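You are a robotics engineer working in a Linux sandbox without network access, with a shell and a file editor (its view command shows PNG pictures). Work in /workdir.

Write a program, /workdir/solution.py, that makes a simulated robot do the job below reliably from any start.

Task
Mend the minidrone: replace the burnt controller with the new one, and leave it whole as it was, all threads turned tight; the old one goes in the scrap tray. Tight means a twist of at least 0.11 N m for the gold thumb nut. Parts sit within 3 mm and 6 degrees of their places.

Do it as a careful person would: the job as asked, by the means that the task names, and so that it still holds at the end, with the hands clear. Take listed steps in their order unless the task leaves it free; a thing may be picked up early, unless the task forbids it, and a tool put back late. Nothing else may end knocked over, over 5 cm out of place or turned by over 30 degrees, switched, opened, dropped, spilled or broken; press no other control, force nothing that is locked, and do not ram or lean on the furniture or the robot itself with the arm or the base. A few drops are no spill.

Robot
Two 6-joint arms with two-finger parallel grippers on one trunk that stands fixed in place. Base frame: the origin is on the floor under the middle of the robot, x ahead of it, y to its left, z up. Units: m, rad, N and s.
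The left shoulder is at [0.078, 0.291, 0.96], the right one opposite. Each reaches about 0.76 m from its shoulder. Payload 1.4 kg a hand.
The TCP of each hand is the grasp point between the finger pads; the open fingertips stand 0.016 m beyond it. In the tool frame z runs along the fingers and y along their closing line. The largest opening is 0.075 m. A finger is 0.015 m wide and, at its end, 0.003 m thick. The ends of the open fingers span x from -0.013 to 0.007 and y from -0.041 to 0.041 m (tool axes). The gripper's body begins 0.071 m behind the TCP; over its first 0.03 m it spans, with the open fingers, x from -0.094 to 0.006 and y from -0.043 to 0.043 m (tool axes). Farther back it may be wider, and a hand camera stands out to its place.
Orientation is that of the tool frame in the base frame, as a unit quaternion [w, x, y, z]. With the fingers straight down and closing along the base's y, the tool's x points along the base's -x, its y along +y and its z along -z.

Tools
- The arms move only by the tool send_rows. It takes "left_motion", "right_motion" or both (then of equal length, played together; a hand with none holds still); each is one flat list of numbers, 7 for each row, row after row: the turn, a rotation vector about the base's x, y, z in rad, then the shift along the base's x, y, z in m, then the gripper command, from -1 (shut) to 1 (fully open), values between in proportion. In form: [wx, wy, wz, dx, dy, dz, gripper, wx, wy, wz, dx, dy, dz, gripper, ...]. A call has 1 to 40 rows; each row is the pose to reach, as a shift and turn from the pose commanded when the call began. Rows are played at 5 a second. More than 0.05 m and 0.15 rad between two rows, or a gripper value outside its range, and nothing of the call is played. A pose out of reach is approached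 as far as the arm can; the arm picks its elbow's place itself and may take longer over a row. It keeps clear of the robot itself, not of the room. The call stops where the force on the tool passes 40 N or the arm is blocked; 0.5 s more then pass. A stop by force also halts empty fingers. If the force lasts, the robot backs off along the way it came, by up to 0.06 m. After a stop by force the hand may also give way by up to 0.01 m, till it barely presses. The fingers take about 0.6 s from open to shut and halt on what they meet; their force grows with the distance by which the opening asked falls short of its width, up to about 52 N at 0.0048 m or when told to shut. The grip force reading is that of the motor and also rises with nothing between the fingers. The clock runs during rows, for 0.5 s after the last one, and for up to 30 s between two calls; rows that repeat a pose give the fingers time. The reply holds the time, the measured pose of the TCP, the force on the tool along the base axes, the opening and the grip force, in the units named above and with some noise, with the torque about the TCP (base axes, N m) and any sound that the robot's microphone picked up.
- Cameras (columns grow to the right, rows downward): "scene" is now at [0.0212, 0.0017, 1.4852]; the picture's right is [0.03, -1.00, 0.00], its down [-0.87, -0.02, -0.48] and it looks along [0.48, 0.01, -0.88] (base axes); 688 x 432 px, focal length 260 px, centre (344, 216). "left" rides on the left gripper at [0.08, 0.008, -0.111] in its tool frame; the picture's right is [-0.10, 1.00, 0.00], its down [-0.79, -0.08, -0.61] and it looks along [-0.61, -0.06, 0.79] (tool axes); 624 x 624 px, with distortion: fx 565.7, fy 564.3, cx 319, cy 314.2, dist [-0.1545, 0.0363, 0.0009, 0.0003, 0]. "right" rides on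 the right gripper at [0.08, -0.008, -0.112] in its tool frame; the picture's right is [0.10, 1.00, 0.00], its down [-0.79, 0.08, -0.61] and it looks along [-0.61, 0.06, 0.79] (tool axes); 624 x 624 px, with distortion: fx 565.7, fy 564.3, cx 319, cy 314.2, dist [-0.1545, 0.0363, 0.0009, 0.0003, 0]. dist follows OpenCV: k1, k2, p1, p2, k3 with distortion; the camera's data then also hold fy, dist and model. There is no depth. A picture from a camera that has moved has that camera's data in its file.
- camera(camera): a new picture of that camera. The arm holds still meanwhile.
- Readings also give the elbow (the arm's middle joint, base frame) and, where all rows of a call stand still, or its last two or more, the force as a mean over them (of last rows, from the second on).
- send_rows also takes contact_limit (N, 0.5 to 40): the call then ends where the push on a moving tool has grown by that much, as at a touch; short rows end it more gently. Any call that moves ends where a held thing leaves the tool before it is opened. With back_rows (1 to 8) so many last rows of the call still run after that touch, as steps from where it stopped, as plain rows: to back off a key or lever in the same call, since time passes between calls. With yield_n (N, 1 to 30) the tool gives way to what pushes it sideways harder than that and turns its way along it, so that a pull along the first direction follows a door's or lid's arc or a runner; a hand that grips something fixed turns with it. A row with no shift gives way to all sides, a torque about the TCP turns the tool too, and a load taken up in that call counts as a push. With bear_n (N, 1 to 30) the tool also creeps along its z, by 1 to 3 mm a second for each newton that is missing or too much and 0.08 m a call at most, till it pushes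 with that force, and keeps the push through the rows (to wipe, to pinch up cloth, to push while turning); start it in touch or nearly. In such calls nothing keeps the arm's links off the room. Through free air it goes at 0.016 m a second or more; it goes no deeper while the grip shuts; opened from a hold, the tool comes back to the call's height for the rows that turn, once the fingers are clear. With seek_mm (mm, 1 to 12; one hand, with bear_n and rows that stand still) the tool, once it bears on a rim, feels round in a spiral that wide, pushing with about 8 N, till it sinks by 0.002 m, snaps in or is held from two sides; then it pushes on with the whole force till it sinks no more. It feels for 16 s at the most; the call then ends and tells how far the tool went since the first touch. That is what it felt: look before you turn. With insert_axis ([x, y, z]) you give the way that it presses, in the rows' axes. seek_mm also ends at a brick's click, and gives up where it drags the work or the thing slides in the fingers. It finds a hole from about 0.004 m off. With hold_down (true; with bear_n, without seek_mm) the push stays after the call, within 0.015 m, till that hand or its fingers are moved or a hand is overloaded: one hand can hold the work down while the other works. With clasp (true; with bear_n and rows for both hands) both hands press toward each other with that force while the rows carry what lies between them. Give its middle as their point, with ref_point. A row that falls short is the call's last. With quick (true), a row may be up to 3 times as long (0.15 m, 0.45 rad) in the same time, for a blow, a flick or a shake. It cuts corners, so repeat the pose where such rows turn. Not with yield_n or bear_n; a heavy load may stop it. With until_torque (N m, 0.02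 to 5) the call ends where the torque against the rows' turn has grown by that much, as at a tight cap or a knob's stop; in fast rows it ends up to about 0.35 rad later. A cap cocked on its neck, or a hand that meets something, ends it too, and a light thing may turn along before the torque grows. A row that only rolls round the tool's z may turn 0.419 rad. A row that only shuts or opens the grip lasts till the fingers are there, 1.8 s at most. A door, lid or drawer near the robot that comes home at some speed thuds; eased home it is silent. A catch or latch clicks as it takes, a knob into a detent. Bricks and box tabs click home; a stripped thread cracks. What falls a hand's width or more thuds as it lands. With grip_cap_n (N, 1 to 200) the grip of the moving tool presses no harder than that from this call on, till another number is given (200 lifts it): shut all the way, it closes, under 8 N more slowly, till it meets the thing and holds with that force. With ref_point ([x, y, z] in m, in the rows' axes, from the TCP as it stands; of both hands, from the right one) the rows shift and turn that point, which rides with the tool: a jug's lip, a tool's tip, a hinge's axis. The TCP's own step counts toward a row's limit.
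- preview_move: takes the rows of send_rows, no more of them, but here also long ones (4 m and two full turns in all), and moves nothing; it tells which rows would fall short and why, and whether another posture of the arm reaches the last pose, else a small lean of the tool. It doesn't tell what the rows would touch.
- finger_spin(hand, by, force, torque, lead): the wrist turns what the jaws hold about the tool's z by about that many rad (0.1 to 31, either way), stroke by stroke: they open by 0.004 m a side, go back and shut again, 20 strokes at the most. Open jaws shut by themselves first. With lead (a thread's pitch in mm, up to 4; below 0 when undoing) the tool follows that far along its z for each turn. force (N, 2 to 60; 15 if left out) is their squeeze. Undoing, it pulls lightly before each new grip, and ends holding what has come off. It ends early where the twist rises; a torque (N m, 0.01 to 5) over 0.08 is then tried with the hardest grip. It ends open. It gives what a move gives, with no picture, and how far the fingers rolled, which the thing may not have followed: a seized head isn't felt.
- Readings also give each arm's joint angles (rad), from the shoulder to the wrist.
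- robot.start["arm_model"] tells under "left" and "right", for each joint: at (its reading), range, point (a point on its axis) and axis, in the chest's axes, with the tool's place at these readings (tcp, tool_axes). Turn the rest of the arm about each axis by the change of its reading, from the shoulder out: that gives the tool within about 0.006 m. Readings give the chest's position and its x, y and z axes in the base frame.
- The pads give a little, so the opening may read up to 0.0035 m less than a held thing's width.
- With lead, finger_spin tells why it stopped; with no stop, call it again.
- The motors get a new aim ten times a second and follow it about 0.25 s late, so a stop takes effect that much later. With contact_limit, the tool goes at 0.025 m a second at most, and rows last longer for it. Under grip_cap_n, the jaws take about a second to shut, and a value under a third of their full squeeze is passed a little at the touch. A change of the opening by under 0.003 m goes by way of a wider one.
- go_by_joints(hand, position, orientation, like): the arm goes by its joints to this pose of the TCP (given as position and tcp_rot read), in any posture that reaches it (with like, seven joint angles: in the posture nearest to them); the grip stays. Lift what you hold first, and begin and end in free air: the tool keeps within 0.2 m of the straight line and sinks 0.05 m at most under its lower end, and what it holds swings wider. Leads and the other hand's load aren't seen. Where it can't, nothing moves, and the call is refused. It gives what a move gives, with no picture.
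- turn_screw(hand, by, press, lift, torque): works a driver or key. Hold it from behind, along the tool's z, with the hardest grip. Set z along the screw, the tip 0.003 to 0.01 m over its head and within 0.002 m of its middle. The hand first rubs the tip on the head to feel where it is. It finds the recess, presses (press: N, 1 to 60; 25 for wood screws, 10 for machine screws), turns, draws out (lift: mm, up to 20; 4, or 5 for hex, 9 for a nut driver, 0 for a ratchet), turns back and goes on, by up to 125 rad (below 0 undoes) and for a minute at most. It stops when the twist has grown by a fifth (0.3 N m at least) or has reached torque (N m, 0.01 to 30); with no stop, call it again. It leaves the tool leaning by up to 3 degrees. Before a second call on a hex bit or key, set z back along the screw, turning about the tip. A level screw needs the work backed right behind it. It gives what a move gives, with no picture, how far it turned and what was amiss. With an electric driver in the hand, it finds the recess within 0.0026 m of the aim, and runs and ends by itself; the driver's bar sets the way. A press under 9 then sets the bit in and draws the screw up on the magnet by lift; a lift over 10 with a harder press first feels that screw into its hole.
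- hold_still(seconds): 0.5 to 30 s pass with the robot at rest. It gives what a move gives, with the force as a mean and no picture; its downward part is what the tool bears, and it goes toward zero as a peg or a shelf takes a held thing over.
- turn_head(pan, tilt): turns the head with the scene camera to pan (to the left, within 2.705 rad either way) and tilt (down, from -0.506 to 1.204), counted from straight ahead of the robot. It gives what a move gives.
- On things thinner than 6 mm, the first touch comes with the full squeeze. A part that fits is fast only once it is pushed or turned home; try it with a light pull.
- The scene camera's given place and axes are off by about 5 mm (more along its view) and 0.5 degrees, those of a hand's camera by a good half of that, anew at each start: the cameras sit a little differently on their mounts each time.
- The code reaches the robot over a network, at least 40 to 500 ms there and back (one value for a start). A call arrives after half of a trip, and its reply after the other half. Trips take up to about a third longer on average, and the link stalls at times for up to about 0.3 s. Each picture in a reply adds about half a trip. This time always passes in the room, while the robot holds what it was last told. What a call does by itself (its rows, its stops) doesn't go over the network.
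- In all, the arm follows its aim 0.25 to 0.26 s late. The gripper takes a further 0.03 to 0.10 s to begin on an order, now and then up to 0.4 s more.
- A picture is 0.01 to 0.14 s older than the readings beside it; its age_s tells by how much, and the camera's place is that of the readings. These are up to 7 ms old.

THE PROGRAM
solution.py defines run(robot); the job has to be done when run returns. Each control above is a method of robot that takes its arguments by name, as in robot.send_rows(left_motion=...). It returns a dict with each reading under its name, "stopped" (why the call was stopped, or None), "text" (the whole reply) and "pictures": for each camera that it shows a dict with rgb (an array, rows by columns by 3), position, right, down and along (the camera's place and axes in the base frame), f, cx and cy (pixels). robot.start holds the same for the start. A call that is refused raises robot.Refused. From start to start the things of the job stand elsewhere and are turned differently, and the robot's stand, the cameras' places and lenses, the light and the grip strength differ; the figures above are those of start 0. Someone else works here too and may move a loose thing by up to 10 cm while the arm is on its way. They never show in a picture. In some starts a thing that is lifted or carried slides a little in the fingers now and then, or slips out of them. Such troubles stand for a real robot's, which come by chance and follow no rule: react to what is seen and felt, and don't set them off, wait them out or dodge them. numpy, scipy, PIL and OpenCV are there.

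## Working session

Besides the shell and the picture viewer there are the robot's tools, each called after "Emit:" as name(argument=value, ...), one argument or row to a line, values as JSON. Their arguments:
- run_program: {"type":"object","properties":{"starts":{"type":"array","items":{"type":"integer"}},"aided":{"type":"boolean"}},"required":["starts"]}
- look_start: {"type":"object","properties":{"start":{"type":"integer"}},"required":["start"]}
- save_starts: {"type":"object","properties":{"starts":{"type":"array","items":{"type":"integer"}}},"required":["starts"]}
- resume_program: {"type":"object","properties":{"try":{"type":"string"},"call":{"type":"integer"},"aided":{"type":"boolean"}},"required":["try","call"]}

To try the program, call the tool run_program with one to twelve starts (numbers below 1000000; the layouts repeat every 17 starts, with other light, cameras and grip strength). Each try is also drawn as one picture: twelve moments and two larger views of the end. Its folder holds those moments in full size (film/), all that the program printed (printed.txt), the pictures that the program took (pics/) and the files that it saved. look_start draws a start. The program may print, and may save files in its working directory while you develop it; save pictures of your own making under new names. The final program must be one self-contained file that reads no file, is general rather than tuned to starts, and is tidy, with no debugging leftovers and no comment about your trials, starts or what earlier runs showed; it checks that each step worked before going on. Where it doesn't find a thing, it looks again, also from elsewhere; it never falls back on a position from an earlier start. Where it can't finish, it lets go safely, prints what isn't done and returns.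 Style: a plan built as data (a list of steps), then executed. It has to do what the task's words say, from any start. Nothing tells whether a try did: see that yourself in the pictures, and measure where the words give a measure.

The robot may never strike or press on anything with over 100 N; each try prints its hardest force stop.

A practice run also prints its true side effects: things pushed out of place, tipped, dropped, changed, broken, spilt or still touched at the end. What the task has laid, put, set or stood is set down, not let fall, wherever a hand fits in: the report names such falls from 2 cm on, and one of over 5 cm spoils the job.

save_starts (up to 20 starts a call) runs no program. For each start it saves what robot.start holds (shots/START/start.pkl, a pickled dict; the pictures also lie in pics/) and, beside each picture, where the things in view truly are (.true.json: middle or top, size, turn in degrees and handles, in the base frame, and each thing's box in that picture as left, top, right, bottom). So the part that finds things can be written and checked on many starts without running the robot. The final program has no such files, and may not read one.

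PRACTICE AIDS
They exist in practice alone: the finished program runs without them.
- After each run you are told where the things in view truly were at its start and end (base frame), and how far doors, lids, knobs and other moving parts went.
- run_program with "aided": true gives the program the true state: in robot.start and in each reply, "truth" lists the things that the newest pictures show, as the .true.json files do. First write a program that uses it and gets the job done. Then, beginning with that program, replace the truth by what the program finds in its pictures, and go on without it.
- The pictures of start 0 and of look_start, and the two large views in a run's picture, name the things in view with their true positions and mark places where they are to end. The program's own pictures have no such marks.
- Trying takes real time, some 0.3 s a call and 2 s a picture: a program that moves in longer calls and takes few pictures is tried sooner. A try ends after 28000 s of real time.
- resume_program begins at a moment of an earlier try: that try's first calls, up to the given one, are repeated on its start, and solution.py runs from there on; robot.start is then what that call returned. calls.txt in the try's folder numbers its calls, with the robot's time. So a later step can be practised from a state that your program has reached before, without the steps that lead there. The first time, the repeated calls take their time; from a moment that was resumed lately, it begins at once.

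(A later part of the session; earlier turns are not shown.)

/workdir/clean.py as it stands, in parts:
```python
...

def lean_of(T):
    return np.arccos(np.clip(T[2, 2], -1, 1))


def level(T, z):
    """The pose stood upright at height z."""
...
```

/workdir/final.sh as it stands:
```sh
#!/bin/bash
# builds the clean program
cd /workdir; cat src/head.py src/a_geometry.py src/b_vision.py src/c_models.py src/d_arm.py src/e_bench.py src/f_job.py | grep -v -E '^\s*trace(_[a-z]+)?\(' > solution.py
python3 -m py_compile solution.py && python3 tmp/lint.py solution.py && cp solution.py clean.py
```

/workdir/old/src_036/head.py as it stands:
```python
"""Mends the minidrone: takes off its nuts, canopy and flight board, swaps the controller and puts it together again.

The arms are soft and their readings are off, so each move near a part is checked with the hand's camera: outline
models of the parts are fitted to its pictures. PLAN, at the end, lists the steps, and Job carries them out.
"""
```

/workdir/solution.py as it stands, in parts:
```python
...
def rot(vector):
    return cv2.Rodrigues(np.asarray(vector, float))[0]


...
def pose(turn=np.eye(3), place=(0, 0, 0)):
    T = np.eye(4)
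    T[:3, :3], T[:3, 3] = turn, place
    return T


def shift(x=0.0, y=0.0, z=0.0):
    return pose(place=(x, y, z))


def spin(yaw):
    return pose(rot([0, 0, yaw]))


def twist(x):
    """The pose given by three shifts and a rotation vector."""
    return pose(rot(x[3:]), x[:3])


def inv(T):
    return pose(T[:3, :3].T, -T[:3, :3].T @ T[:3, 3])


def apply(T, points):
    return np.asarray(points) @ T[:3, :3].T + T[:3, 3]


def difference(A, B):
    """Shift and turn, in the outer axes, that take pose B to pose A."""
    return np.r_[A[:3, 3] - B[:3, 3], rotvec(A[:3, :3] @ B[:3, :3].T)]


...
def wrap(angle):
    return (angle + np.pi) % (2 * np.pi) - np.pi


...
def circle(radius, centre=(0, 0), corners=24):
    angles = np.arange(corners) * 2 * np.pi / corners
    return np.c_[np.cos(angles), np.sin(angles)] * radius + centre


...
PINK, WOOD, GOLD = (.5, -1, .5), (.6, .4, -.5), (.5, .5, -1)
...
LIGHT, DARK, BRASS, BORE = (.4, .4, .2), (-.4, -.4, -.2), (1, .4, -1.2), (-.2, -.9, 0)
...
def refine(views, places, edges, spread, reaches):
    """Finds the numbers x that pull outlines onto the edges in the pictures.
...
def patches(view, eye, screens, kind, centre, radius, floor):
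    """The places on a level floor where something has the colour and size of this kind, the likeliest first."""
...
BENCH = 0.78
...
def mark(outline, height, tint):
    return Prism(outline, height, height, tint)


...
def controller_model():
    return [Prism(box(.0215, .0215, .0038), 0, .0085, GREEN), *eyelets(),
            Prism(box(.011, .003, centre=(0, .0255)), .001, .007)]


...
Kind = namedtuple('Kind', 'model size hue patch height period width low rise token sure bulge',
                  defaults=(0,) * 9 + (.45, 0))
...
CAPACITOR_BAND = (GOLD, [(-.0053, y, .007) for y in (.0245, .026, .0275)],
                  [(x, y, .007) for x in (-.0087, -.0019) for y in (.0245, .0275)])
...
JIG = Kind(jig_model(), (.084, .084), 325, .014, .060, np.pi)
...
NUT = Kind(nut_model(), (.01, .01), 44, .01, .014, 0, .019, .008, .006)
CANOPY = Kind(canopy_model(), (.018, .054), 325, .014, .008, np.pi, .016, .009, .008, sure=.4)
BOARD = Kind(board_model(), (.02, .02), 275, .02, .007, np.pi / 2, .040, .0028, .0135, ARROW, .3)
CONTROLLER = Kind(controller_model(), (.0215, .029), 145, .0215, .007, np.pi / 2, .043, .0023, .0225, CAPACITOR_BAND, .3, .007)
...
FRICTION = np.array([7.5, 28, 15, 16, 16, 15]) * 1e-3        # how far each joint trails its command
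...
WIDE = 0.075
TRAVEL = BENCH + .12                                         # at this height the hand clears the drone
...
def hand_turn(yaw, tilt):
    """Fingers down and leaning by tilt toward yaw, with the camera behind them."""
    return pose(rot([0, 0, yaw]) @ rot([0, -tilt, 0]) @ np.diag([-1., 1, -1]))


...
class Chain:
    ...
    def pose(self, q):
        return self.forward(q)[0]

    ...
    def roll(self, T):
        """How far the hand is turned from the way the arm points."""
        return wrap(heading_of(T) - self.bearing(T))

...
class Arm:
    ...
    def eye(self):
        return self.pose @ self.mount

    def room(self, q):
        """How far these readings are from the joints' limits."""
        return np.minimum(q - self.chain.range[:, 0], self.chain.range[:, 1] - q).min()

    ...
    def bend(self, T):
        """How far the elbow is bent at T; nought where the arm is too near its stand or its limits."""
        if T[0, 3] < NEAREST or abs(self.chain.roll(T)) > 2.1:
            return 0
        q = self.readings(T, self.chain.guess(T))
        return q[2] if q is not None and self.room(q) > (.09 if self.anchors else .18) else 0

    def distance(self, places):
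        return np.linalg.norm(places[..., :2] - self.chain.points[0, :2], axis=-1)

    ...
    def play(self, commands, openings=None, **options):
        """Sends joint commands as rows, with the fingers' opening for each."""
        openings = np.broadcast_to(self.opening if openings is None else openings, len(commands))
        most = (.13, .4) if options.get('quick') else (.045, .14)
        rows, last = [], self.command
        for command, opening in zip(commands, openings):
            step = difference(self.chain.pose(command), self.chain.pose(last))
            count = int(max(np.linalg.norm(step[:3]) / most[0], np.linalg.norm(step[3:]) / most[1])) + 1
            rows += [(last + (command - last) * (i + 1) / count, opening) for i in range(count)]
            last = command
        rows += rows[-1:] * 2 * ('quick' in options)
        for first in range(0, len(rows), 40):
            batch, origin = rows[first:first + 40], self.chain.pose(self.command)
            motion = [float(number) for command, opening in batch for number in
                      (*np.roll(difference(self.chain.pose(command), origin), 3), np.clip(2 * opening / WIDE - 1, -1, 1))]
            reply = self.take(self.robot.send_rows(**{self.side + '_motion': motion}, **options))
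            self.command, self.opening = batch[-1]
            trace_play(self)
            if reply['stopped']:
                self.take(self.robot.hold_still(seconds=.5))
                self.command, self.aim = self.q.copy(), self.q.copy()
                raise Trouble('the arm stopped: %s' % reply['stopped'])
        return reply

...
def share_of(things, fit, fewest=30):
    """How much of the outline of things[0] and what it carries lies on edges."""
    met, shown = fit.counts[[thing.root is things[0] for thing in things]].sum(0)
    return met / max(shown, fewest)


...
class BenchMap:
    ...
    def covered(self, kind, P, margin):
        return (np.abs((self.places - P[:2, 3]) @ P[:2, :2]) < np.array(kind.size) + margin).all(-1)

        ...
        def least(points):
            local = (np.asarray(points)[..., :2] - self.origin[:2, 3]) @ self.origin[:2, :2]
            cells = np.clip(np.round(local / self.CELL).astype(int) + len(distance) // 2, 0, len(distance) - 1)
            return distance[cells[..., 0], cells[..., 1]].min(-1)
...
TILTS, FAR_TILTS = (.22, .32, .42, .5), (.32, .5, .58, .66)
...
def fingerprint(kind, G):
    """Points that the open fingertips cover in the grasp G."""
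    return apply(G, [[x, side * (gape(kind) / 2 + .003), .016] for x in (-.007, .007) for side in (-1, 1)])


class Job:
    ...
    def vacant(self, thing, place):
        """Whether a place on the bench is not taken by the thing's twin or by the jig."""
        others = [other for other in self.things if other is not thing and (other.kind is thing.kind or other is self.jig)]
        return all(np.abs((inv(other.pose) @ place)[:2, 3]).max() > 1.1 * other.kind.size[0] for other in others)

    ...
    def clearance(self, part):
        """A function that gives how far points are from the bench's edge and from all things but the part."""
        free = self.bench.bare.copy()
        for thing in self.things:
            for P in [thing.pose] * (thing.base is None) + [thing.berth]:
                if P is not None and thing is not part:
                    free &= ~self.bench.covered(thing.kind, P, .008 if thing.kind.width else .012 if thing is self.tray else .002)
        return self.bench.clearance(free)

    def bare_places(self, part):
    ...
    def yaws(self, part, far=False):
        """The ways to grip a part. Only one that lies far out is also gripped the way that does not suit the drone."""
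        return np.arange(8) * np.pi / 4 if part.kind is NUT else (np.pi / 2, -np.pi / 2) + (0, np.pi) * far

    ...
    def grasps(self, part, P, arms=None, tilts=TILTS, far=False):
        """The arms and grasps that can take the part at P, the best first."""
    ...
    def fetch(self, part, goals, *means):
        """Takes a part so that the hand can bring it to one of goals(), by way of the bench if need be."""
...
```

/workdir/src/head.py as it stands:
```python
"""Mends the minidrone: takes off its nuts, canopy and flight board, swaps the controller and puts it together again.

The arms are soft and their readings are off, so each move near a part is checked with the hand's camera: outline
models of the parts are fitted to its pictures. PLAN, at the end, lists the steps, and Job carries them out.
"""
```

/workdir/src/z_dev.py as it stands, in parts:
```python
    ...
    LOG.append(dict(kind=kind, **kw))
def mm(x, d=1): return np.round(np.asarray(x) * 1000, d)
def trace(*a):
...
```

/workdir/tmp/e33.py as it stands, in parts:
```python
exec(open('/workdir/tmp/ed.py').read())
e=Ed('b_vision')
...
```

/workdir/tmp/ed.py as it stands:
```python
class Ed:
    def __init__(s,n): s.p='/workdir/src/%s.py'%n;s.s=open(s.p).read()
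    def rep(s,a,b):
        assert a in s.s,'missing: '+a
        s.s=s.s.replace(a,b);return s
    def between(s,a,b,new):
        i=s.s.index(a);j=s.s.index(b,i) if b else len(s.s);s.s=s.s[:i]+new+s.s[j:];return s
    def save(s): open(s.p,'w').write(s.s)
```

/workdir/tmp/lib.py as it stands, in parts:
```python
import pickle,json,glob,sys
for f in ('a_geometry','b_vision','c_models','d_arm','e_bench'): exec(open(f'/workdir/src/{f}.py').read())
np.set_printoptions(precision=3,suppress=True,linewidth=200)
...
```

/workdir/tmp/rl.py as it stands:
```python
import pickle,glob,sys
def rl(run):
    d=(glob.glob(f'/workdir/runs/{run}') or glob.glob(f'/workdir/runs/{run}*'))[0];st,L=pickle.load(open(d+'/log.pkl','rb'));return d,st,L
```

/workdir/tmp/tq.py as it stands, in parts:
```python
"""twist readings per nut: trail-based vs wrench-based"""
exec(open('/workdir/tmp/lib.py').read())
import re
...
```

```bash
cd /workdir && python3 - <<'E'
exec(open('tmp/ed.py').read())
Ed('a_geometry').rep('''def lean_of(T):
    return np.arccos(np.clip(T[2, 2], -1, 1))


''','').save()
Ed('z_dev').rep("def mm(x, d=1)","def lean_of(T): return np.arccos(np.clip(T[2, 2], -1, 1))\ndef mm(x, d=1)").save()
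open('tmp/lib.py','a').write("\ndef lean_of(T): return np.arccos(np.clip(T[2, 2], -1, 1))\n")
E
awk 'length>120 && $0 !~ /^ *trace/ {print FILENAME":"FNR": "$0}' src/[a-f]_*.py
```

```text
src/b_vision.py:133:     return [(points[part], tangents[part], tints[part]) for part in (keep[owner[keep] == i] for i in range(len(models)))]
src/b_vision.py:177:     slopes = np.pad(np.dstack([np.gradient(small, axis=1), np.gradient(small, axis=0)]), ((rim, rim), (rim, rim), (0, 0)))
src/b_vision.py:207:         like = seen * np.exp(-(wrap(np.radians(hue - kind.hue)) / .45) ** 4) * np.minimum(3 * saturation * value / (value + 20), 1)
src/c_models.py:52:     return [mark(circle(radius, pin, 12), .009, tint) for pin in PINS for radius, tint in ((.00345, GOLD), (.00216, DARK))]
src/c_models.py:86: CONTROLLER = Kind(controller_model(), (.0215, .029), 145, .0215, .007, np.pi / 2, .043, .0023, .0225, CAPACITOR_BAND, .3, .007)
src/c_models.py:123:             hulls.append([[x, side * (gap / 2 + y), z] for z, back, out in pair for x in (back, .006) for y in (0, out)])
src/d_arm.py:168:                       (*np.roll(difference(self.chain.pose(command), origin), 3), np.clip(2 * opening / WIDE - 1, -1, 1))]
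src/d_arm.py:230:         leads = [-FRICTION - .02] * 3 + [FRICTION - short for short in np.arange(6, -1, -1) * .004] + [FRICTION] * 2 + [0]
src/d_arm.py:260:             x, counts = refine(views, lambda x: [inv(mount) @ twist(x)] * len(views), lambda poses: [outline] * len(views),
src/e_bench.py:76:     """Fits a part alone from several poses in the room. Gives the poses found with their shares of edges, the best first."""
src/e_bench.py:120:     """Of the poses that look alike, the one that a thing's token tells, if it has one, or else the nearest to its last."""
src/f_job.py:7: TIGHT = .26                                                  # N m: what is asked, and what friction may add to the reading
src/f_job.py:115:         others = [other for other in self.things if other is not thing and (other.kind is thing.kind or other is self.jig)]
src/f_job.py:119:         return [place for place in patches(view, eye, screens, thing.kind, centre, radius, BENCH) if self.vacant(thing, place)]
src/f_job.py:145:                     T = shift(*place[:2, 3], TRAVEL + .01) @ spin(yaw + aside) @ shift(-.01 - .2 * tilt) @ hand_turn(0, tilt)
src/f_job.py:170:             if seen is not None and share_of(things, fit) > thing.kind.sure + .05 and self.vacant(thing, arm.eye @ seen):
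src/f_job.py:197:         leans = [np.eye(4)] + [pose(rot(spin(way)[:3, 0] * .4)) for way in np.arange(0 if kind is NUT else 8) * np.pi / 4]
src/f_job.py:236:                     free &= ~self.bench.covered(thing.kind, P, .008 if thing.kind.width else .012 if thing is self.tray else .002)
src/f_job.py:282:                         cramped = max(0, .01 - least(apply(P, fingerprint(part.kind, G)))) if P[2, 3] < BENCH + .005 else 0
src/f_job.py:284:                         strain = tilt + .05 * abs(arm.chain.roll(T)) + arm.distance(P[:3, 3]) + max(0, .95 - arm.bend(T))
src/f_job.py:298:         begins = self.grasps(part, part.pose) or self.grasps(part, part.pose, None, FAR_TILTS, part.base is not self.frame)
src/f_job.py:537:         self.fetch(nut, lambda: [self.frame.pose @ nut.seat @ spin(start - yaw) for yaw in self.yaws(nut)], [arm], [tilt])
```

```bash
cd /workdir && python3 - <<'E'
exec(open('tmp/ed.py').read())
e=Ed('b_vision')
e.rep('''    return [(points[part], tangents[part], tints[part]) for part in (keep[owner[keep] == i] for i in range(len(models)))]
''','''    parts = (keep[owner[keep] == i] for i in range(len(models)))
    return [(points[part], tangents[part], tints[part]) for part in parts]
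''')
e.rep('''    slopes = np.pad(np.dstack([np.gradient(small, axis=1), np.gradient(small, axis=0)]), ((rim, rim), (rim, rim), (0, 0)))
''','''    slopes = np.pad(np.dstack(np.gradient(small, axis=(1, 0))), ((rim, rim), (rim, rim), (0, 0)))
''')
e.rep('''        like = seen * np.exp(-(wrap(np.radians(hue - kind.hue)) / .45) ** 4) * np.minimum(3 * saturation * value / (value + 20), 1)
''','''        vivid = np.minimum(3 * saturation * value / (value + 20), 1)
        like = seen * vivid * np.exp(-(wrap(np.radians(hue - kind.hue)) / .45) ** 4)
''')
e.save()
e=Ed('c_models')
e.rep('''    return [mark(circle(radius, pin, 12), .009, tint) for pin in PINS for radius, tint in ((.00345, GOLD), (.00216, DARK))]
''','''    return [mark(circle(radius, pin, 12), .009, tint)
            for pin in PINS for radius, tint in ((.00345, GOLD), (.00216, DARK))]
''')
e.rep('''CONTROLLER = Kind(controller_model(), (.0215, .029), 145, .0215, .007, np.pi / 2, .043, .0023, .0225, CAPACITOR_BAND, .3, .007)
''','''CONTROLLER = Kind(controller_model(), (.0215, .029), 145, .0215, .007, np.pi / 2, .043, .0023, .0225, CAPACITOR_BAND,
                  sure=.3, bulge=.007)
''')
e.rep("ARROW, .3)","ARROW, sure=.3)")
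e.rep('''            hulls.append([[x, side * (gap / 2 + y), z] for z, back, out in pair for x in (back, .006) for y in (0, out)])
''','''            hulls.append([[x, side * (gap / 2 + y), z]
                          for z, back, out in pair for x in (back, .006) for y in (0, out)])
''')
e.save()
e=Ed('d_arm')
e.rep('''            motion = [float(number) for command, opening in batch for number in
                      (*np.roll(difference(self.chain.pose(command), origin), 3), np.clip(2 * opening / WIDE - 1, -1, 1))]
''','''            motion = np.concatenate([np.r_[np.roll(difference(self.chain.pose(command), origin), 3),
                                           np.clip(2 * opening / WIDE - 1, -1, 1)] for command, opening in batch]).tolist()
''' if 0 else '''            motion = []
            for command, opening in batch:
                motion += np.roll(difference(self.chain.pose(command), origin), 3).tolist()
                motion.append(float(np.clip(2 * opening / WIDE - 1, -1, 1)))
''')
e.rep('''        leads = [-FRICTION - .02] * 3 + [FRICTION - short for short in np.arange(6, -1, -1) * .004] + [FRICTION] * 2 + [0]
''','''        creep = [FRICTION - short for short in np.arange(6, -1, -1) * .004]
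        leads = [-FRICTION - .02] * 3 + creep + [FRICTION] * 2 + [0]
''')
e.rep('''            x, counts = refine(views, lambda x: [inv(mount) @ twist(x)] * len(views), lambda poses: [outline] * len(views),
                               [.003] * 6, (12, 8, 6, 4, 3, 2, 2))
''','''            x, counts = refine(views, lambda x: [inv(mount) @ twist(x)] * len(views),
                               lambda poses: [outline] * len(views), [.003] * 6, (12, 8, 6, 4, 3, 2, 2))
''')
e.save()
e=Ed('e_bench')
e.rep('''"""Fits a part alone from several poses in the room. Gives the poses found with their shares of edges, the best first."""''','''"""Fits a part alone from several poses in the room. Gives poses with their shares of edges, the best first."""''')
e.rep('''"""Of the poses that look alike, the one that a thing's token tells, if it has one, or else the nearest to its last."""''','''"""Of the poses that look alike, the one that a thing's token tells or, with none, the nearest to its last."""''')
e.save()
e=Ed('f_job')
e.rep("# N m: what is asked, and what friction may add to the reading","# N m: enough, whatever friction adds to the reading")
e.rep('''        others = [other for other in self.things if other is not thing and (other.kind is thing.kind or other is self.jig)]
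''','''        others = [other for other in self.things if other is not thing and other.kind in (thing.kind, JIG)]
''' if 0 else '''        others = [other for other in self.things
                  if other is not thing and (other.kind is thing.kind or other is self.jig)]
''')
e.rep('''        return [place for place in patches(view, eye, screens, thing.kind, centre, radius, BENCH) if self.vacant(thing, place)]
''','''        places = patches(view, eye, screens, thing.kind, centre, radius, BENCH)
        return [place for place in places if self.vacant(thing, place)]
''')
e.rep('''                    T = shift(*place[:2, 3], TRAVEL + .01) @ spin(yaw + aside) @ shift(-.01 - .2 * tilt) @ hand_turn(0, tilt)
''','''                    above = shift(*place[:2, 3], TRAVEL + .01) @ spin(yaw + aside)
                    T = above @ shift(-.01 - .2 * tilt) @ hand_turn(0, tilt)
''')
e.rep('''            if seen is not None and share_of(things, fit) > thing.kind.sure + .05 and self.vacant(thing, arm.eye @ seen):
''','''            clear = seen is not None and share_of(things, fit) > thing.kind.sure + .05
            if clear and self.vacant(thing, arm.eye @ seen):
''')
e.rep('''        leans = [np.eye(4)] + [pose(rot(spin(way)[:3, 0] * .4)) for way in np.arange(0 if kind is NUT else 8) * np.pi / 4]
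''','''        ways = np.arange(0 if kind is NUT else 8) * np.pi / 4
        leans = [np.eye(4)] + [pose(rot(spin(way)[:3, 0] * .4)) for way in ways]
''')
e.rep('''        for thing in self.things:
            for P in [thing.pose] * (thing.base is None) + [thing.berth]:
                if P is not None and thing is not part:
                    free &= ~self.bench.covered(thing.kind, P, .008 if thing.kind.width else .012 if thing is self.tray else .002)
''','''        for thing in self.things:
            margin = .008 if thing.kind.width else .012 if thing is self.tray else .002
            for P in [thing.pose] * (thing.base is None) + [thing.berth]:
                if P is not None and thing is not part:
                    free &= ~self.bench.covered(thing.kind, P, margin)
''')
e.rep('''                        cramped = max(0, .01 - least(apply(P, fingerprint(part.kind, G)))) if P[2, 3] < BENCH + .005 else 0
''','''                        room = least(apply(P, fingerprint(part.kind, G))) if P[2, 3] < BENCH + .005 else np.inf
''')
e.rep('''                        strain = tilt + .05 * abs(arm.chain.roll(T)) + arm.distance(P[:3, 3]) + max(0, .95 - arm.bend(T))
                        found.append((strain + 2 * abs(T[2, 1]) + 100 * cramped + .25 * failures, arm, G))
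''','''                        strain = .05 * abs(arm.chain.roll(T)) + arm.distance(P[:3, 3]) + max(0, .95 - arm.bend(T))
                        cost = tilt + strain + 2 * abs(T[2, 1]) + 100 * max(0, .01 - room) + .25 * failures
                        found.append((cost, arm, G))
''')
e.rep('''        begins = self.grasps(part, part.pose) or self.grasps(part, part.pose, None, FAR_TILTS, part.base is not self.frame)
''','''        loose = part.base is not self.frame
        begins = self.grasps(part, part.pose) or self.grasps(part, part.pose, None, FAR_TILTS, loose)
''')
e.rep('''        self.fetch(nut, lambda: [self.frame.pose @ nut.seat @ spin(start - yaw) for yaw in self.yaws(nut)], [arm], [tilt])
''','''        seats = [nut.seat @ spin(start - yaw) for yaw in self.yaws(nut)]
        self.fetch(nut, lambda: [self.frame.pose @ seat for seat in seats], [arm], [tilt])
''')
e.save()
E
./final.sh; python3 -c "
import numpy as np
a=np.random.rand(5,6,3);print(np.allclose(np.dstack(np.gradient(a,axis=(1,0))),np.dstack([np.gradient(a,axis=1),np.gradient(a,axis=0)])))"; grep -n "trace" solution.py
```

```text
1667 lines; longest 120 ; over 120: []
True
```

Emit:
run_program(
  starts=[100,101,102,103,104,105,106,107,108,109,110,111],
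  aided=false,
)

```text
start 100: the program ran to its end; ended at 1302 s after 699 calls; force stops 0; side effects: none; picture: runs/037_start100/film.png
truly, at the start (base frame, m): new controller middle [0.486, -0.058, 0.784], turned -153.0 degrees; purple flight board middle [0.434, 0.11, 0.82], turned -90.0 degrees; canopy plate middle [0.434, 0.11, 0.842], turned -90.0 degrees; gold thumb nut middle [0.434, 0.152, 0.844], turned -90.0 degrees; gold thumb nut middle [0.434, 0.068, 0.844], turned -90.0 degrees; burnt controller middle [0.434, 0.114, 0.811], turned -90.0 degrees; scrap tray top [0.421, 0.282, 0.784], turned 90.0 degrees; capacitor middle [0.621, -0.301, 0.79], turned -170.0 degrees; scrap tray middle [0.421, 0.282, 0.794], turned -90.0 degrees; orange right-turning propeller middle [0.611, -0.192, 0.783], turned -134.0 degrees; spare battery connector middle [0.663, -0.303, 0.784], turned 131.0 degrees; minidrone frame middle [0.434, 0.11, 0.815], turned -90.0 degrees; battery lead middle [0.676, -0.361, 0.79]; battery lead middle [0.683, -0.361, 0.79]; purple battery plug middle [0.689, -0.301, 0.784], turned 96.0 degrees; purple flight battery middle [0.67, -0.445, 0.795], turned -92.0 degrees
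truly, at the end (base frame, m): new controller middle [0.434, 0.114, 0.811], turned -89.0 degrees; purple flight board middle [0.434, 0.11, 0.82], turned -89.0 degrees; canopy plate middle [0.434, 0.11, 0.842], turned -90.0 degrees; gold thumb nut middle [0.434, 0.152, 0.844], turned 145.0 degrees; gold thumb nut middle [0.434, 0.068, 0.844], turned -128.0 degrees; burnt controller middle [0.418, 0.284, 0.788], turned 1.0 degrees; scrap tray top [0.421, 0.282, 0.784], turned 90.0 degrees; scrap tray middle [0.421, 0.282, 0.794], turned -90.0 degrees; minidrone frame middle [0.434, 0.11, 0.815], turned -90.0 degrees; capacitor middle [0.621, -0.301, 0.79], turned -170.0 degrees; purple flight battery middle [0.67, -0.445, 0.795], turned -92.0 degrees; battery lead middle [0.676, -0.361, 0.79]; spare battery connector middle [0.663, -0.303, 0.784], turned 131.0 degrees; battery lead middle [0.683, -0.361, 0.79]; orange right-turning propeller middle [0.611, -0.192, 0.783], turned -134.0 degrees; purple battery plug middle [0.689, -0.301, 0.784], turned 96.0 degrees
truly, parts that move: beeper switch turns from -16 (shut) to 16 (open) degrees: -16 at the start, -16 to -16 on the way, -16 at the end
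Trouble: the new controller does not go home.
Trouble: the canopy is not where it was.
Trouble: the canopy does not sit right.
The minidrone is mended.

start 101: the program ran to its end; ended at 646 s after 276 calls; force stops 0; side effects: none; picture: runs/037_start101/film.png
truly, at the start (base frame, m): new controller middle [0.407, -0.141, 0.784], turned -49.0 degrees; purple flight board middle [0.484, 0.06, 0.82], turned -90.0 degrees; canopy plate middle [0.484, 0.06, 0.842], turned -90.0 degrees; gold thumb nut middle [0.484, 0.102, 0.844], turned -90.0 degrees; gold thumb nut middle [0.484, 0.018, 0.844], turned -90.0 degrees; burnt controller middle [0.484, 0.064, 0.811], turned -90.0 degrees; scrap tray top [0.471, 0.232, 0.784], turned 90.0 degrees; scrap tray middle [0.471, 0.232, 0.794], turned -90.0 degrees; minidrone frame middle [0.484, 0.06, 0.815], turned -90.0 degrees
truly, at the end (base frame, m): new controller middle [0.484, 0.064, 0.811], turned -90.0 degrees; purple flight board middle [0.606, 0.104, 0.784], turned 0.0 degrees; canopy plate middle [0.569, 0.219, 0.79], turned -91.0 degrees; gold thumb nut middle [0.369, 0.13, 0.789], turned 25.0 degrees; gold thumb nut middle [0.368, 0.06, 0.789], turned -34.0 degrees; burnt controller middle [0.467, 0.234, 0.788], turned 0.0 degrees; scrap tray top [0.471, 0.232, 0.784], turned 90.0 degrees; scrap tray middle [0.471, 0.232, 0.794], turned -90.0 degrees; minidrone frame middle [0.484, 0.06, 0.815], turned -90.0 degrees; capacitor middle [0.671, -0.351, 0.79], turned -170.0 degrees
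truly, parts that move: arm switch turns from -16 (shut) to 16 (open) degrees: -16 at the start, -16 to -16 on the way, -16 at the end
Trouble: no arm can move the flight board.
Trouble: no arm can move the flight board.
Trouble: no arm can move the flight board.
Trouble: no arm can move the flight board.
Trouble: no arm can move the flight board.
Trouble: no arm can move the flight board.
Trouble: no arm can move the flight board.
Trouble: no arm can move the flight board.
Not done: fit flight board; fit canopy; screw on first nut; screw on second nut; withdraw.

start 102: the program ran to its end; ended at 1055 s after 570 calls; force stops 0; side effects: none; picture: runs/037_start102/film.png
truly, at the start (base frame, m): new controller middle [0.442, -0.155, 0.784], turned -41.0 degrees; purple flight board middle [0.484, 0.06, 0.82], turned -90.0 degrees; canopy plate middle [0.484, 0.06, 0.842], turned -90.0 degrees; gold thumb nut middle [0.484, 0.102, 0.844], turned -90.0 degrees; gold thumb nut middle [0.484, 0.018, 0.844], turned -90.0 degrees; burnt controller middle [0.484, 0.064, 0.811], turned -90.0 degrees; scrap tray top [0.471, 0.232, 0.784], turned 90.0 degrees; scrap tray middle [0.471, 0.232, 0.794], turned -90.0 degrees; minidrone frame middle [0.484, 0.06, 0.815], turned -90.0 degrees
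truly, at the end (base frame, m): new controller middle [0.483, 0.064, 0.811], turned -91.0 degrees; purple flight board middle [0.483, 0.06, 0.82], turned -90.0 degrees; canopy plate middle [0.484, 0.06, 0.842], turned -90.0 degrees; gold thumb nut middle [0.483, 0.102, 0.844], turned -13.0 degrees; gold thumb nut middle [0.484, 0.018, 0.844], turned -63.0 degrees; burnt controller middle [0.466, 0.233, 0.788], turned 0.0 degrees; scrap tray top [0.471, 0.232, 0.784], turned 90.0 degrees; scrap tray middle [0.471, 0.232, 0.794], turned -90.0 degrees; minidrone frame middle [0.484, 0.06, 0.815], turned -90.0 degrees; capacitor middle [0.671, -0.351, 0.79], turned -170.0 degrees
truly, parts that move: beeper switch turns from -16 (shut) to 16 (open) degrees: -16 at the start, -16 to -16 on the way, -16 at the end; transmitter model wheel turns from 0 (shut) to 360 (open) degrees: -0 at the start, -0 to -0 on the way, -0 at the end; roll stick turns from 0 (shut) to 22 (open) degrees: -0 at the start, -0 to -0 on the way, -0 at the end
Trouble: the arm stopped: stopped in row 13 (left hand): the held thing left the tool; the commanded pose is now the measured one.
Trouble: the jig is not where it was.
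The minidrone is mended.

start 103: the program ran to its end; ended at 1199 s after 585 calls; force stops 0; side effects: none; picture: runs/037_start103/film.png
truly, at the start (base frame, m): new controller middle [0.407, -0.203, 0.784], turned -63.0 degrees; purple flight board middle [0.384, -0.04, 0.82], turned -90.0 degrees; canopy plate middle [0.384, -0.04, 0.842], turned -90.0 degrees; gold thumb nut middle [0.384, 0.002, 0.844], turned -90.0 degrees; gold thumb nut middle [0.384, -0.082, 0.844], turned -90.0 degrees; burnt controller middle [0.384, -0.036, 0.811], turned -90.0 degrees; scrap tray top [0.371, 0.132, 0.784], turned 90.0 degrees; minidrone frame middle [0.384, -0.04, 0.815], turned -90.0 degrees; scrap tray middle [0.371, 0.132, 0.794], turned -90.0 degrees; orange left-turning propeller middle [0.576, -0.2, 0.783], turned -171.0 degrees; orange right-turning propeller middle [0.561, -0.342, 0.783], turned -134.0 degrees
truly, at the end (base frame, m): new controller middle [0.383, -0.035, 0.811], turned -90.0 degrees; purple flight board middle [0.383, -0.039, 0.82], turned -90.0 degrees; canopy plate middle [0.383, -0.04, 0.842], turned -90.0 degrees; gold thumb nut middle [0.384, 0.002, 0.844], turned 153.0 degrees; gold thumb nut middle [0.383, -0.082, 0.844], turned -40.0 degrees; burnt controller middle [0.372, 0.137, 0.788], turned 0.0 degrees; scrap tray top [0.372, 0.136, 0.784], turned 90.0 degrees; scrap tray middle [0.372, 0.136, 0.794], turned -90.0 degrees; orange right-turning propeller middle [0.561, -0.342, 0.783], turned -134.0 degrees; spare battery connector middle [0.613, -0.453, 0.784], turned 131.0 degrees; minidrone frame middle [0.384, -0.04, 0.815], turned -90.0 degrees; battery lead middle [0.626, -0.511,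 0.79]; purple battery plug middle [0.639, -0.451, 0.784], turned 96.0 degrees; orange left-turning propeller middle [0.576, -0.2, 0.783], turned -171.0 degrees; battery lead middle [0.633, -0.511, 0.79]; purple flight battery middle [0.62, -0.595, 0.795], turned -92.0 degrees
truly, parts that move: transmitter model wheel turns from 0 (shut) to 360 (open) degrees: -0 at the start, -0 to -0 on the way, -0 at the end; beeper switch turns from -16 (shut) to 16 (open) degrees: -16 at the start, -16 to -16 on the way, -16 at the end
Trouble: the arm stopped: stopped in row 10 (right hand): the held thing left the tool; the commanded pose is now the measured one.
Trouble: the arm stopped: stopped in row 10 (right hand): the held thing left the tool; the commanded pose is now the measured one.
Trouble: the arm stopped: stopped in row 8 (left hand): the held thing left the tool; the commanded pose is now the measured one.
The minidrone is mended.

start 104: the program ran to its end; ended at 969 s after 482 calls; force stops 0; side effects: none; picture: runs/037_start104/film.png
truly, at the start (base frame, m): new controller middle [0.35, -0.294, 0.784], turned -52.0 degrees; purple flight board middle [0.434, -0.04, 0.82], turned -90.0 degrees; canopy plate middle [0.434, -0.04, 0.842], turned -90.0 degrees; gold thumb nut middle [0.434, 0.002, 0.844], turned -90.0 degrees; gold thumb nut middle [0.434, -0.082, 0.844], turned -90.0 degrees; burnt controller middle [0.434, -0.036, 0.811], turned -90.0 degrees; scrap tray top [0.421, 0.132, 0.784], turned 90.0 degrees; minidrone frame middle [0.434, -0.04, 0.815], turned -90.0 degrees; scrap tray middle [0.421, 0.132, 0.794], turned -90.0 degrees; orange left-turning propeller middle [0.626, -0.2, 0.783], turned -171.0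 degrees; orange right-turning propeller middle [0.611, -0.342, 0.783], turned -134.0 degrees
truly, at the end (base frame, m): new controller middle [0.435, -0.037, 0.811], turned -90.0 degrees; purple flight board middle [0.435, -0.041, 0.82], turned -90.0 degrees; canopy plate middle [0.434, -0.04, 0.842], turned -90.0 degrees; gold thumb nut middle [0.434, 0.002, 0.844], turned -65.0 degrees; gold thumb nut middle [0.434, -0.082, 0.844], turned 148.0 degrees; burnt controller middle [0.421, 0.133, 0.788], turned 0.0 degrees; scrap tray top [0.421, 0.132, 0.784], turned 90.0 degrees; scrap tray middle [0.421, 0.132, 0.794], turned -90.0 degrees; capacitor middle [0.621, -0.451, 0.79], turned -170.0 degrees; orange right-turning propeller middle [0.611, -0.342, 0.783], turned -134.0 degrees; spare battery connector middle [0.663, -0.453, 0.784], turned 131.0 degrees; minidrone frame middle [0.434, -0.04, 0.815], turned -90.0 degrees; battery lead middle [0.676, -0.511, 0.79]; purple battery plug middle [0.689, -0.451, 0.784], turned 96.0 degrees; battery lead middle [0.684, -0.511, 0.79]
truly, parts that move: beeper switch turns from -16 (shut) to 16 (open) degrees: -16 at the start, -16 to -16 on the way, -16 at the end; transmitter model wheel turns from 0 (shut) to 360 (open) degrees: -0 at the start, -0 to -0 on the way, -0 at the end
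The minidrone is mended.

start 105: the program ran to its end; ended at 1163 s after 551 calls; force stops 0; side effects: none; picture: runs/037_start105/film.png
truly, at the start (base frame, m): new controller middle [0.435, -0.183, 0.784], turned 127.0 degrees; purple flight board middle [0.434, -0.04, 0.82], turned -90.0 degrees; canopy plate middle [0.434, -0.04, 0.842], turned -90.0 degrees; gold thumb nut middle [0.434, 0.002, 0.844], turned -90.0 degrees; gold thumb nut middle [0.434, -0.082, 0.844], turned -90.0 degrees; burnt controller middle [0.434, -0.036, 0.811], turned -90.0 degrees; scrap tray top [0.421, 0.132, 0.784], turned 90.0 degrees; minidrone frame middle [0.434, -0.04, 0.815], turned -90.0 degrees; scrap tray middle [0.421, 0.132, 0.794], turned -90.0 degrees; orange left-turning propeller middle [0.626, -0.2, 0.783], turned -171.0 degrees; orange right-turning propeller middle [0.611, -0.342, 0.783], turned -134.0 degrees
truly, at the end (base frame, m): new controller middle [0.434, -0.035, 0.811], turned -91.0 degrees; purple flight board middle [0.433, -0.039, 0.82], turned -91.0 degrees; canopy plate middle [0.434, -0.04, 0.842], turned -90.0 degrees; gold thumb nut middle [0.434, 0.002, 0.844], turned -36.0 degrees; gold thumb nut middle [0.434, -0.082, 0.844], turned -44.0 degrees; burnt controller middle [0.418, 0.132, 0.788], turned 0.0 degrees; scrap tray top [0.421, 0.132, 0.784], turned 90.0 degrees; scrap tray middle [0.421, 0.132, 0.794], turned -90.0 degrees; capacitor middle [0.621, -0.451, 0.79], turned -170.0 degrees; orange right-turning propeller middle [0.611, -0.342, 0.783], turned -134.0 degrees; minidrone frame middle [0.434, -0.04, 0.815], turned -90.0 degrees; spare battery connector middle [0.663, -0.453, 0.784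], turned 131.0 degrees
truly, parts that move: transmitter model wheel turns from 0 (shut) to 360 (open) degrees: -0 at the start, -0 to -0 on the way, -0 at the end; beeper switch turns from -16 (shut) to 16 (open) degrees: -16 at the start, -16 to -16 on the way, -16 at the end
Trouble: the arm stopped: stopped in row 12 (right hand): the held thing left the tool; the commanded pose is now the measured one.
Trouble: the arm stopped: stopped in row 12 (right hand): the held thing left the tool; the commanded pose is now the measured one.
The minidrone is mended.

start 106: the program ran to its end; ended at 1447 s after 743 calls; force stops 0; side effects: none; picture: runs/037_start106/film.png
truly, at the start (base frame, m): new controller middle [0.502, -0.144, 0.784], turned -99.0 degrees; purple flight board middle [0.534, 0.11, 0.82], turned -90.0 degrees; canopy plate middle [0.534, 0.11, 0.842], turned -90.0 degrees; gold thumb nut middle [0.534, 0.152, 0.844], turned -90.0 degrees; gold thumb nut middle [0.534, 0.068, 0.844], turned -90.0 degrees; burnt controller middle [0.534, 0.114, 0.811], turned -90.0 degrees; minidrone frame middle [0.534, 0.11, 0.815], turned -90.0 degrees; scrap tray middle [0.521, 0.282, 0.794], turned -90.0 degrees
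truly, at the end (base frame, m): new controller middle [0.534, 0.115, 0.811], turned -92.0 degrees; purple flight board middle [0.534, 0.111, 0.82], turned -92.0 degrees; canopy plate middle [0.534, 0.111, 0.842], turned -90.0 degrees; gold thumb nut middle [0.534, 0.152, 0.844], turned 174.0 degrees; gold thumb nut middle [0.534, 0.068, 0.844], turned -124.0 degrees; burnt controller middle [0.522, 0.281, 0.788], turned 0.0 degrees; scrap tray top [0.521, 0.282, 0.784], turned 90.0 degrees; scrap tray middle [0.521, 0.282, 0.794], turned -90.0 degrees; minidrone frame middle [0.534, 0.11, 0.815], turned -91.0 degrees
truly, parts that move: transmitter model wheel turns from 0 (shut) to 360 (open) degrees: -0 at the start, -0 to -0 on the way, -0 at the end; beeper switch turns from -16 (shut) to 16 (open) degrees: -16 at the start, -16 to -16 on the way, -16 at the end
Trouble: the new controller does not get into a hand.
The minidrone is mended.

start 107: the program ran to its end; ended at 993 s after 518 calls; force stops 0; side effects: none; picture: runs/037_start107/film.png
truly, at the start (base frame, m): new controller middle [0.426, -0.171, 0.784], turned 45.0 degrees; purple flight board middle [0.434, 0.01, 0.82], turned -90.0 degrees; canopy plate middle [0.434, 0.01, 0.842], turned -90.0 degrees; gold thumb nut middle [0.434, 0.052, 0.844], turned -90.0 degrees; gold thumb nut middle [0.434, -0.032, 0.844], turned -90.0 degrees; burnt controller middle [0.434, 0.014, 0.811], turned -90.0 degrees; scrap tray top [0.421, 0.182, 0.784], turned 90.0 degrees; minidrone frame middle [0.434, 0.01, 0.815], turned -90.0 degrees; scrap tray middle [0.421, 0.182, 0.794], turned -90.0 degrees; orange left-turning propeller middle [0.626, -0.15, 0.783], turned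 -171.0 degrees; orange right-turning propeller middle [0.611, -0.292, 0.783], turned -134.0 degrees
truly, at the end (base frame, m): new controller middle [0.433, 0.014, 0.811], turned -91.0 degrees; purple flight board middle [0.433, 0.01, 0.82], turned -90.0 degrees; canopy plate middle [0.433, 0.01, 0.842], turned -90.0 degrees; gold thumb nut middle [0.434, 0.052, 0.844], turned -103.0 degrees; gold thumb nut middle [0.434, -0.032, 0.844], turned -133.0 degrees; burnt controller middle [0.415, 0.182, 0.788], turned -1.0 degrees; scrap tray top [0.421, 0.182, 0.784], turned 90.0 degrees; scrap tray middle [0.421, 0.182, 0.794], turned -90.0 degrees; capacitor middle [0.621, -0.401, 0.79], turned -170.0 degrees; orange right-turning propeller middle [0.611, -0.292, 0.783], turned -134.0 degrees; spare battery connector middle [0.663, -0.403, 0.784], turned 131.0 degrees; battery lead middle [0.676, -0.461, 0.79]; battery lead middle [0.684, -0.461, 0.79]
truly, parts that move: arm switch turns from -16 (shut) to 16 (open) degrees: -16 at the start, -16 to -16 on the way, -16 at the end; transmitter model wheel turns from 0 (shut) to 360 (open) degrees: -0 at the start, -0 to -0 on the way, -0 at the end; beeper switch turns from -16 (shut) to 16 (open) degrees: -16 at the start, -16 to -16 on the way, -16 at the end
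The minidrone is mended.

start 108: the program ran to its end; ended at 1074 s after 517 calls; force stops 0; side effects: none; picture: runs/037_start108/film.png
truly, at the start (base frame, m): purple flight board middle [0.484, -0.09, 0.82], turned -90.0 degrees; canopy plate middle [0.484, -0.09, 0.842], turned -90.0 degrees; gold thumb nut middle [0.484, -0.048, 0.844], turned -90.0 degrees; gold thumb nut middle [0.484, -0.132, 0.844], turned -90.0 degrees; burnt controller middle [0.484, -0.086, 0.811], turned -90.0 degrees; scrap tray top [0.471, 0.082, 0.784], turned 90.0 degrees; minidrone frame middle [0.484, -0.09, 0.815], turned -90.0 degrees; scrap tray middle [0.471, 0.082, 0.794], turned -90.0 degrees
truly, at the end (base frame, m): new controller middle [0.484, -0.085, 0.811], turned -90.0 degrees; purple flight board middle [0.484, -0.089, 0.82], turned -90.0 degrees; canopy plate middle [0.484, -0.09, 0.842], turned -91.0 degrees; gold thumb nut middle [0.484, -0.048, 0.844], turned -163.0 degrees; gold thumb nut middle [0.484, -0.132, 0.844], turned -60.0 degrees; burnt controller middle [0.476, 0.087, 0.788], turned 180.0 degrees; scrap tray top [0.471, 0.082, 0.784], turned 90.0 degrees; minidrone frame middle [0.484, -0.09, 0.815], turned -90.0 degrees; scrap tray middle [0.471, 0.082, 0.794], turned -90.0 degrees; orange right-turning propeller middle [0.661, -0.392, 0.783], turned -134.0 degrees
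truly, parts that move: beeper switch turns from -16 (shut) to 16 (open) degrees: -16 at the start, -16 to -16 on the way, -16 at the end; arm switch turns from -16 (shut) to 16 (open) degrees: -16 at the start, -16 to -16 on the way, -16 at the end
The minidrone is mended.

start 109: the program ran to its end; ended at 1068 s after 514 calls; force stops 0; side effects: none; picture: runs/037_start109/film.png
truly, at the start (base frame, m): new controller middle [0.391, -0.143, 0.784], turned 51.0 degrees; purple flight board middle [0.384, 0.01, 0.82], turned -90.0 degrees; canopy plate middle [0.384, 0.01, 0.842], turned -90.0 degrees; gold thumb nut middle [0.384, 0.052, 0.844], turned -90.0 degrees; gold thumb nut middle [0.384, -0.032, 0.844], turned -90.0 degrees; burnt controller middle [0.384, 0.014, 0.811], turned -90.0 degrees; scrap tray top [0.371, 0.182, 0.784], turned 90.0 degrees; scrap tray middle [0.371, 0.182, 0.794], turned -90.0 degrees; minidrone frame middle [0.384, 0.01, 0.815], turned -90.0 degrees; orange left-turning propeller middle [0.576, -0.15, 0.783], turned -171.0 degrees; orange right-turning propeller middle [0.561, -0.292, 0.783], turned -134.0 degrees
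truly, at the end (base frame, m): new controller middle [0.383, 0.014, 0.811], turned -91.0 degrees; purple flight board middle [0.384, 0.01, 0.82], turned -91.0 degrees; canopy plate middle [0.384, 0.01, 0.842], turned -91.0 degrees; gold thumb nut middle [0.384, 0.052, 0.844], turned 67.0 degrees; gold thumb nut middle [0.384, -0.032, 0.844], turned -39.0 degrees; burnt controller middle [0.363, 0.183, 0.788], turned 0.0 degrees; scrap tray top [0.371, 0.182, 0.784], turned 90.0 degrees; scrap tray middle [0.371, 0.182, 0.794], turned -90.0 degrees; capacitor middle [0.571, -0.401, 0.79], turned -170.0 degrees; orange right-turning propeller middle [0.561, -0.292, 0.783], turned -134.0 degrees; spare battery connector middle [0.613, -0.403, 0.784], turned 131.0 degrees; battery lead middle [0.626, -0.461, 0.79]; battery lead middle [0.633, -0.461, 0.79]; purple battery plug middle [0.639, -0.401, 0.784], turned 96.0 degrees; purple flight battery middle [0.62, -0.545, 0.795], turned -92.0 degrees; purple standoff middle [0.655, -0.404, 0.783], turned 90.0 degrees
truly, parts that move: transmitter model wheel turns from 0 (shut) to 360 (open) degrees: -0 at the start, -0 to -0 on the way, -0 at the end; beeper switch turns from -16 (shut) to 16 (open) degrees: -16 at the start, -16 to -16 on the way, -16 at the end
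The minidrone is mended.

start 110: the program ran to its end; ended at 1069 s after 551 calls; force stops 0; side effects: none; picture: runs/037_start110/film.png
truly, at the start (base frame, m): new controller middle [0.363, -0.08, 0.784], turned 68.0 degrees; purple flight board middle [0.434, 0.11, 0.82], turned -90.0 degrees; canopy plate middle [0.434, 0.11, 0.842], turned -90.0 degrees; gold thumb nut middle [0.434, 0.152, 0.844], turned -90.0 degrees; gold thumb nut middle [0.434, 0.068, 0.844], turned -90.0 degrees; burnt controller middle [0.434, 0.114, 0.811], turned -90.0 degrees; scrap tray top [0.421, 0.282, 0.784], turned 90.0 degrees; capacitor middle [0.621, -0.301, 0.79], turned -170.0 degrees; orange right-turning propeller middle [0.611, -0.192, 0.783], turned -134.0 degrees; minidrone frame middle [0.434, 0.11, 0.815], turned -90.0 degrees; spare battery connector middle [0.663, -0.303, 0.784], turned 131.0 degrees; scrap tray middle [0.421, 0.282, 0.794], turned -90.0 degrees; battery lead middle [0.676, -0.361, 0.79]; battery lead middle [0.683, -0.361, 0.79]; purple battery plug middle [0.689, -0.301, 0.784], turned 96.0 degrees; purple flight battery middle [0.67, -0.445, 0.795], turned -92.0 degrees
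truly, at the end (base frame, m): new controller middle [0.434, 0.115, 0.811], turned -90.0 degrees; purple flight board middle [0.434, 0.111, 0.82], turned -90.0 degrees; canopy plate middle [0.434, 0.109, 0.842], turned -91.0 degrees; gold thumb nut middle [0.434, 0.152, 0.844], turned -119.0 degrees; gold thumb nut middle [0.434, 0.068, 0.844], turned 69.0 degrees; burnt controller middle [0.417, 0.283, 0.788], turned 0.0 degrees; scrap tray top [0.421, 0.282, 0.784], turned 90.0 degrees; scrap tray middle [0.421, 0.282, 0.794], turned -90.0 degrees; minidrone frame middle [0.434, 0.11, 0.815], turned -90.0 degrees; capacitor middle [0.621, -0.301, 0.79], turned -170.0 degrees; purple flight battery middle [0.67, -0.445, 0.795], turned -92.0 degrees; battery lead middle [0.676, -0.361, 0.79]; spare battery connector middle [0.663, -0.303, 0.784], turned 131.0 degrees; orange right-turning propeller middle [0.611, -0.192, 0.783], turned -134.0 degrees; battery lead middle [0.683, -0.361, 0.79]
Trouble: the arm stopped: stopped in row 1 (right hand): the held thing left the tool; the commanded pose is now the measured one.
The minidrone is mended.

start 111: the program ran to its end; ended at 1282 s after 567 calls; force stops 0; side effects: none; picture: runs/037_start111/film.png
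truly, at the start (base frame, m): new controller middle [0.518, -0.189, 0.784], turned -94.0 degrees; purple flight board middle [0.434, -0.04, 0.82], turned -90.0 degrees; canopy plate middle [0.434, -0.04, 0.842], turned -90.0 degrees; gold thumb nut middle [0.434, 0.002, 0.844], turned -90.0 degrees; gold thumb nut middle [0.434, -0.082, 0.844], turned -90.0 degrees; burnt controller middle [0.434, -0.036, 0.811], turned -90.0 degrees; scrap tray top [0.421, 0.132, 0.784], turned 90.0 degrees; scrap tray middle [0.421, 0.132, 0.794], turned -90.0 degrees; minidrone frame middle [0.434, -0.04, 0.815], turned -90.0 degrees; orange left-turning propeller middle [0.626, -0.2, 0.783], turned -171.0 degrees; orange right-turning propeller middle [0.611, -0.342, 0.783], turned -134.0 degrees
truly, at the end (base frame, m): new controller middle [0.433, -0.036, 0.811], turned -90.0 degrees; purple flight board middle [0.433, -0.04, 0.82], turned -90.0 degrees; canopy plate middle [0.433, -0.04, 0.842], turned -90.0 degrees; gold thumb nut middle [0.434, 0.002, 0.844], turned -121.0 degrees; gold thumb nut middle [0.434, -0.082, 0.844], turned -88.0 degrees; burnt controller middle [0.425, 0.131, 0.788], turned 0.0 degrees; scrap tray top [0.421, 0.132, 0.784], turned 90.0 degrees; scrap tray middle [0.421, 0.132, 0.794], turned -90.0 degrees; capacitor middle [0.621, -0.451, 0.79], turned -170.0 degrees; orange right-turning propeller middle [0.611, -0.342, 0.783], turned -134.0 degrees; minidrone frame middle [0.434, -0.04, 0.815], turned -90.0 degrees; spare battery connector middle [0.663, -0.453, 0.784], turned 131.0 degrees
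truly, parts that move: arm switch turns from -16 (shut) to 16 (open) degrees: -16 at the start, -16 to -16 on the way, -16 at the end; beeper switch turns from -16 (shut) to 16 (open) degrees: -16 at the start, -16 to -16 on the way, -16 at the end; roll stick turns from 0 (shut) to 22 (open) degrees: -0 at the start, -0 to -0 on the way, -0 at the end; transmitter model wheel turns from 0 (shut) to 360 (open) degrees: -0 at the start, -0 to -0 on the way, -0 at the end
The minidrone is mended.
```

```bash
cd /workdir && cp solution.py old/clean_037.py && cp -r src old/src_037 && tail -60 runs/037_start101/calls.txt | cut -c1-200; ls runs/037_start101/pics | tail -20
```

```text
217 547.0 s send_rows
218 548.2 s send_rows
219 549.1 s send_rows
220 550.3 s send_rows
221 552.4 s send_rows
222 552.5 s camera
223 557.2 s send_rows
224 561.1 s send_rows
225 561.2 s camera
226 566.4 s send_rows
227 573.1 s send_rows
228 573.2 s camera
229 576.7 s send_rows
230 576.8 s camera
231 578.6 s send_rows
232 579.8 s send_rows
233 580.7 s send_rows
234 582.3 s send_rows
235 583.8 s send_rows
236 585.0 s send_rows
237 585.9 s send_rows
238 586.0 s camera
239 587.5 s send_rows
240 589.5 s send_rows
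241 594.4 s send_rows
242 594.6 s camera
243 598.2 s send_rows
244 598.3 s camera
245 601.8 s send_rows
246 601.9 s camera
247 605.4 s send_rows
248 605.5 s camera
249 607.1 s send_rows
250 608.4 s send_rows
251 609.7 s send_rows
252 610.9 s send_rows
253 612.2 s send_rows
254 613.5 s send_rows
255 614.3 s send_rows
256 614.4 s camera
257 615.9 s send_rows
258 617.9 s send_rows
259 618.0 s camera
260 623.2 s send_rows
261 623.4 s camera
262 625.7 s send_rows
263 625.9 s camera
264 628.1 s send_rows
265 628.2 s camera
266 630.5 s send_rows
267 630.6 s camera
268 633.0 s send_rows
269 633.1 s camera
270 635.4 s send_rows
271 635.6 s camera
272 637.9 s send_rows
273 638.1 s camera
274 640.4 s send_rows
275 640.5 s camera
276 645.7 s send_rows
291_left.json
291_left.png
294_left.json
294_left.png
296_left.json
296_left.png
298_left.json
298_left.png
301_left.json
301_left.png
303_left.json
303_left.png
305_left.json
305_left.png
307_left.json
307_left.png
309_left.json
309_left.png
311_left.json
311_left.png
```

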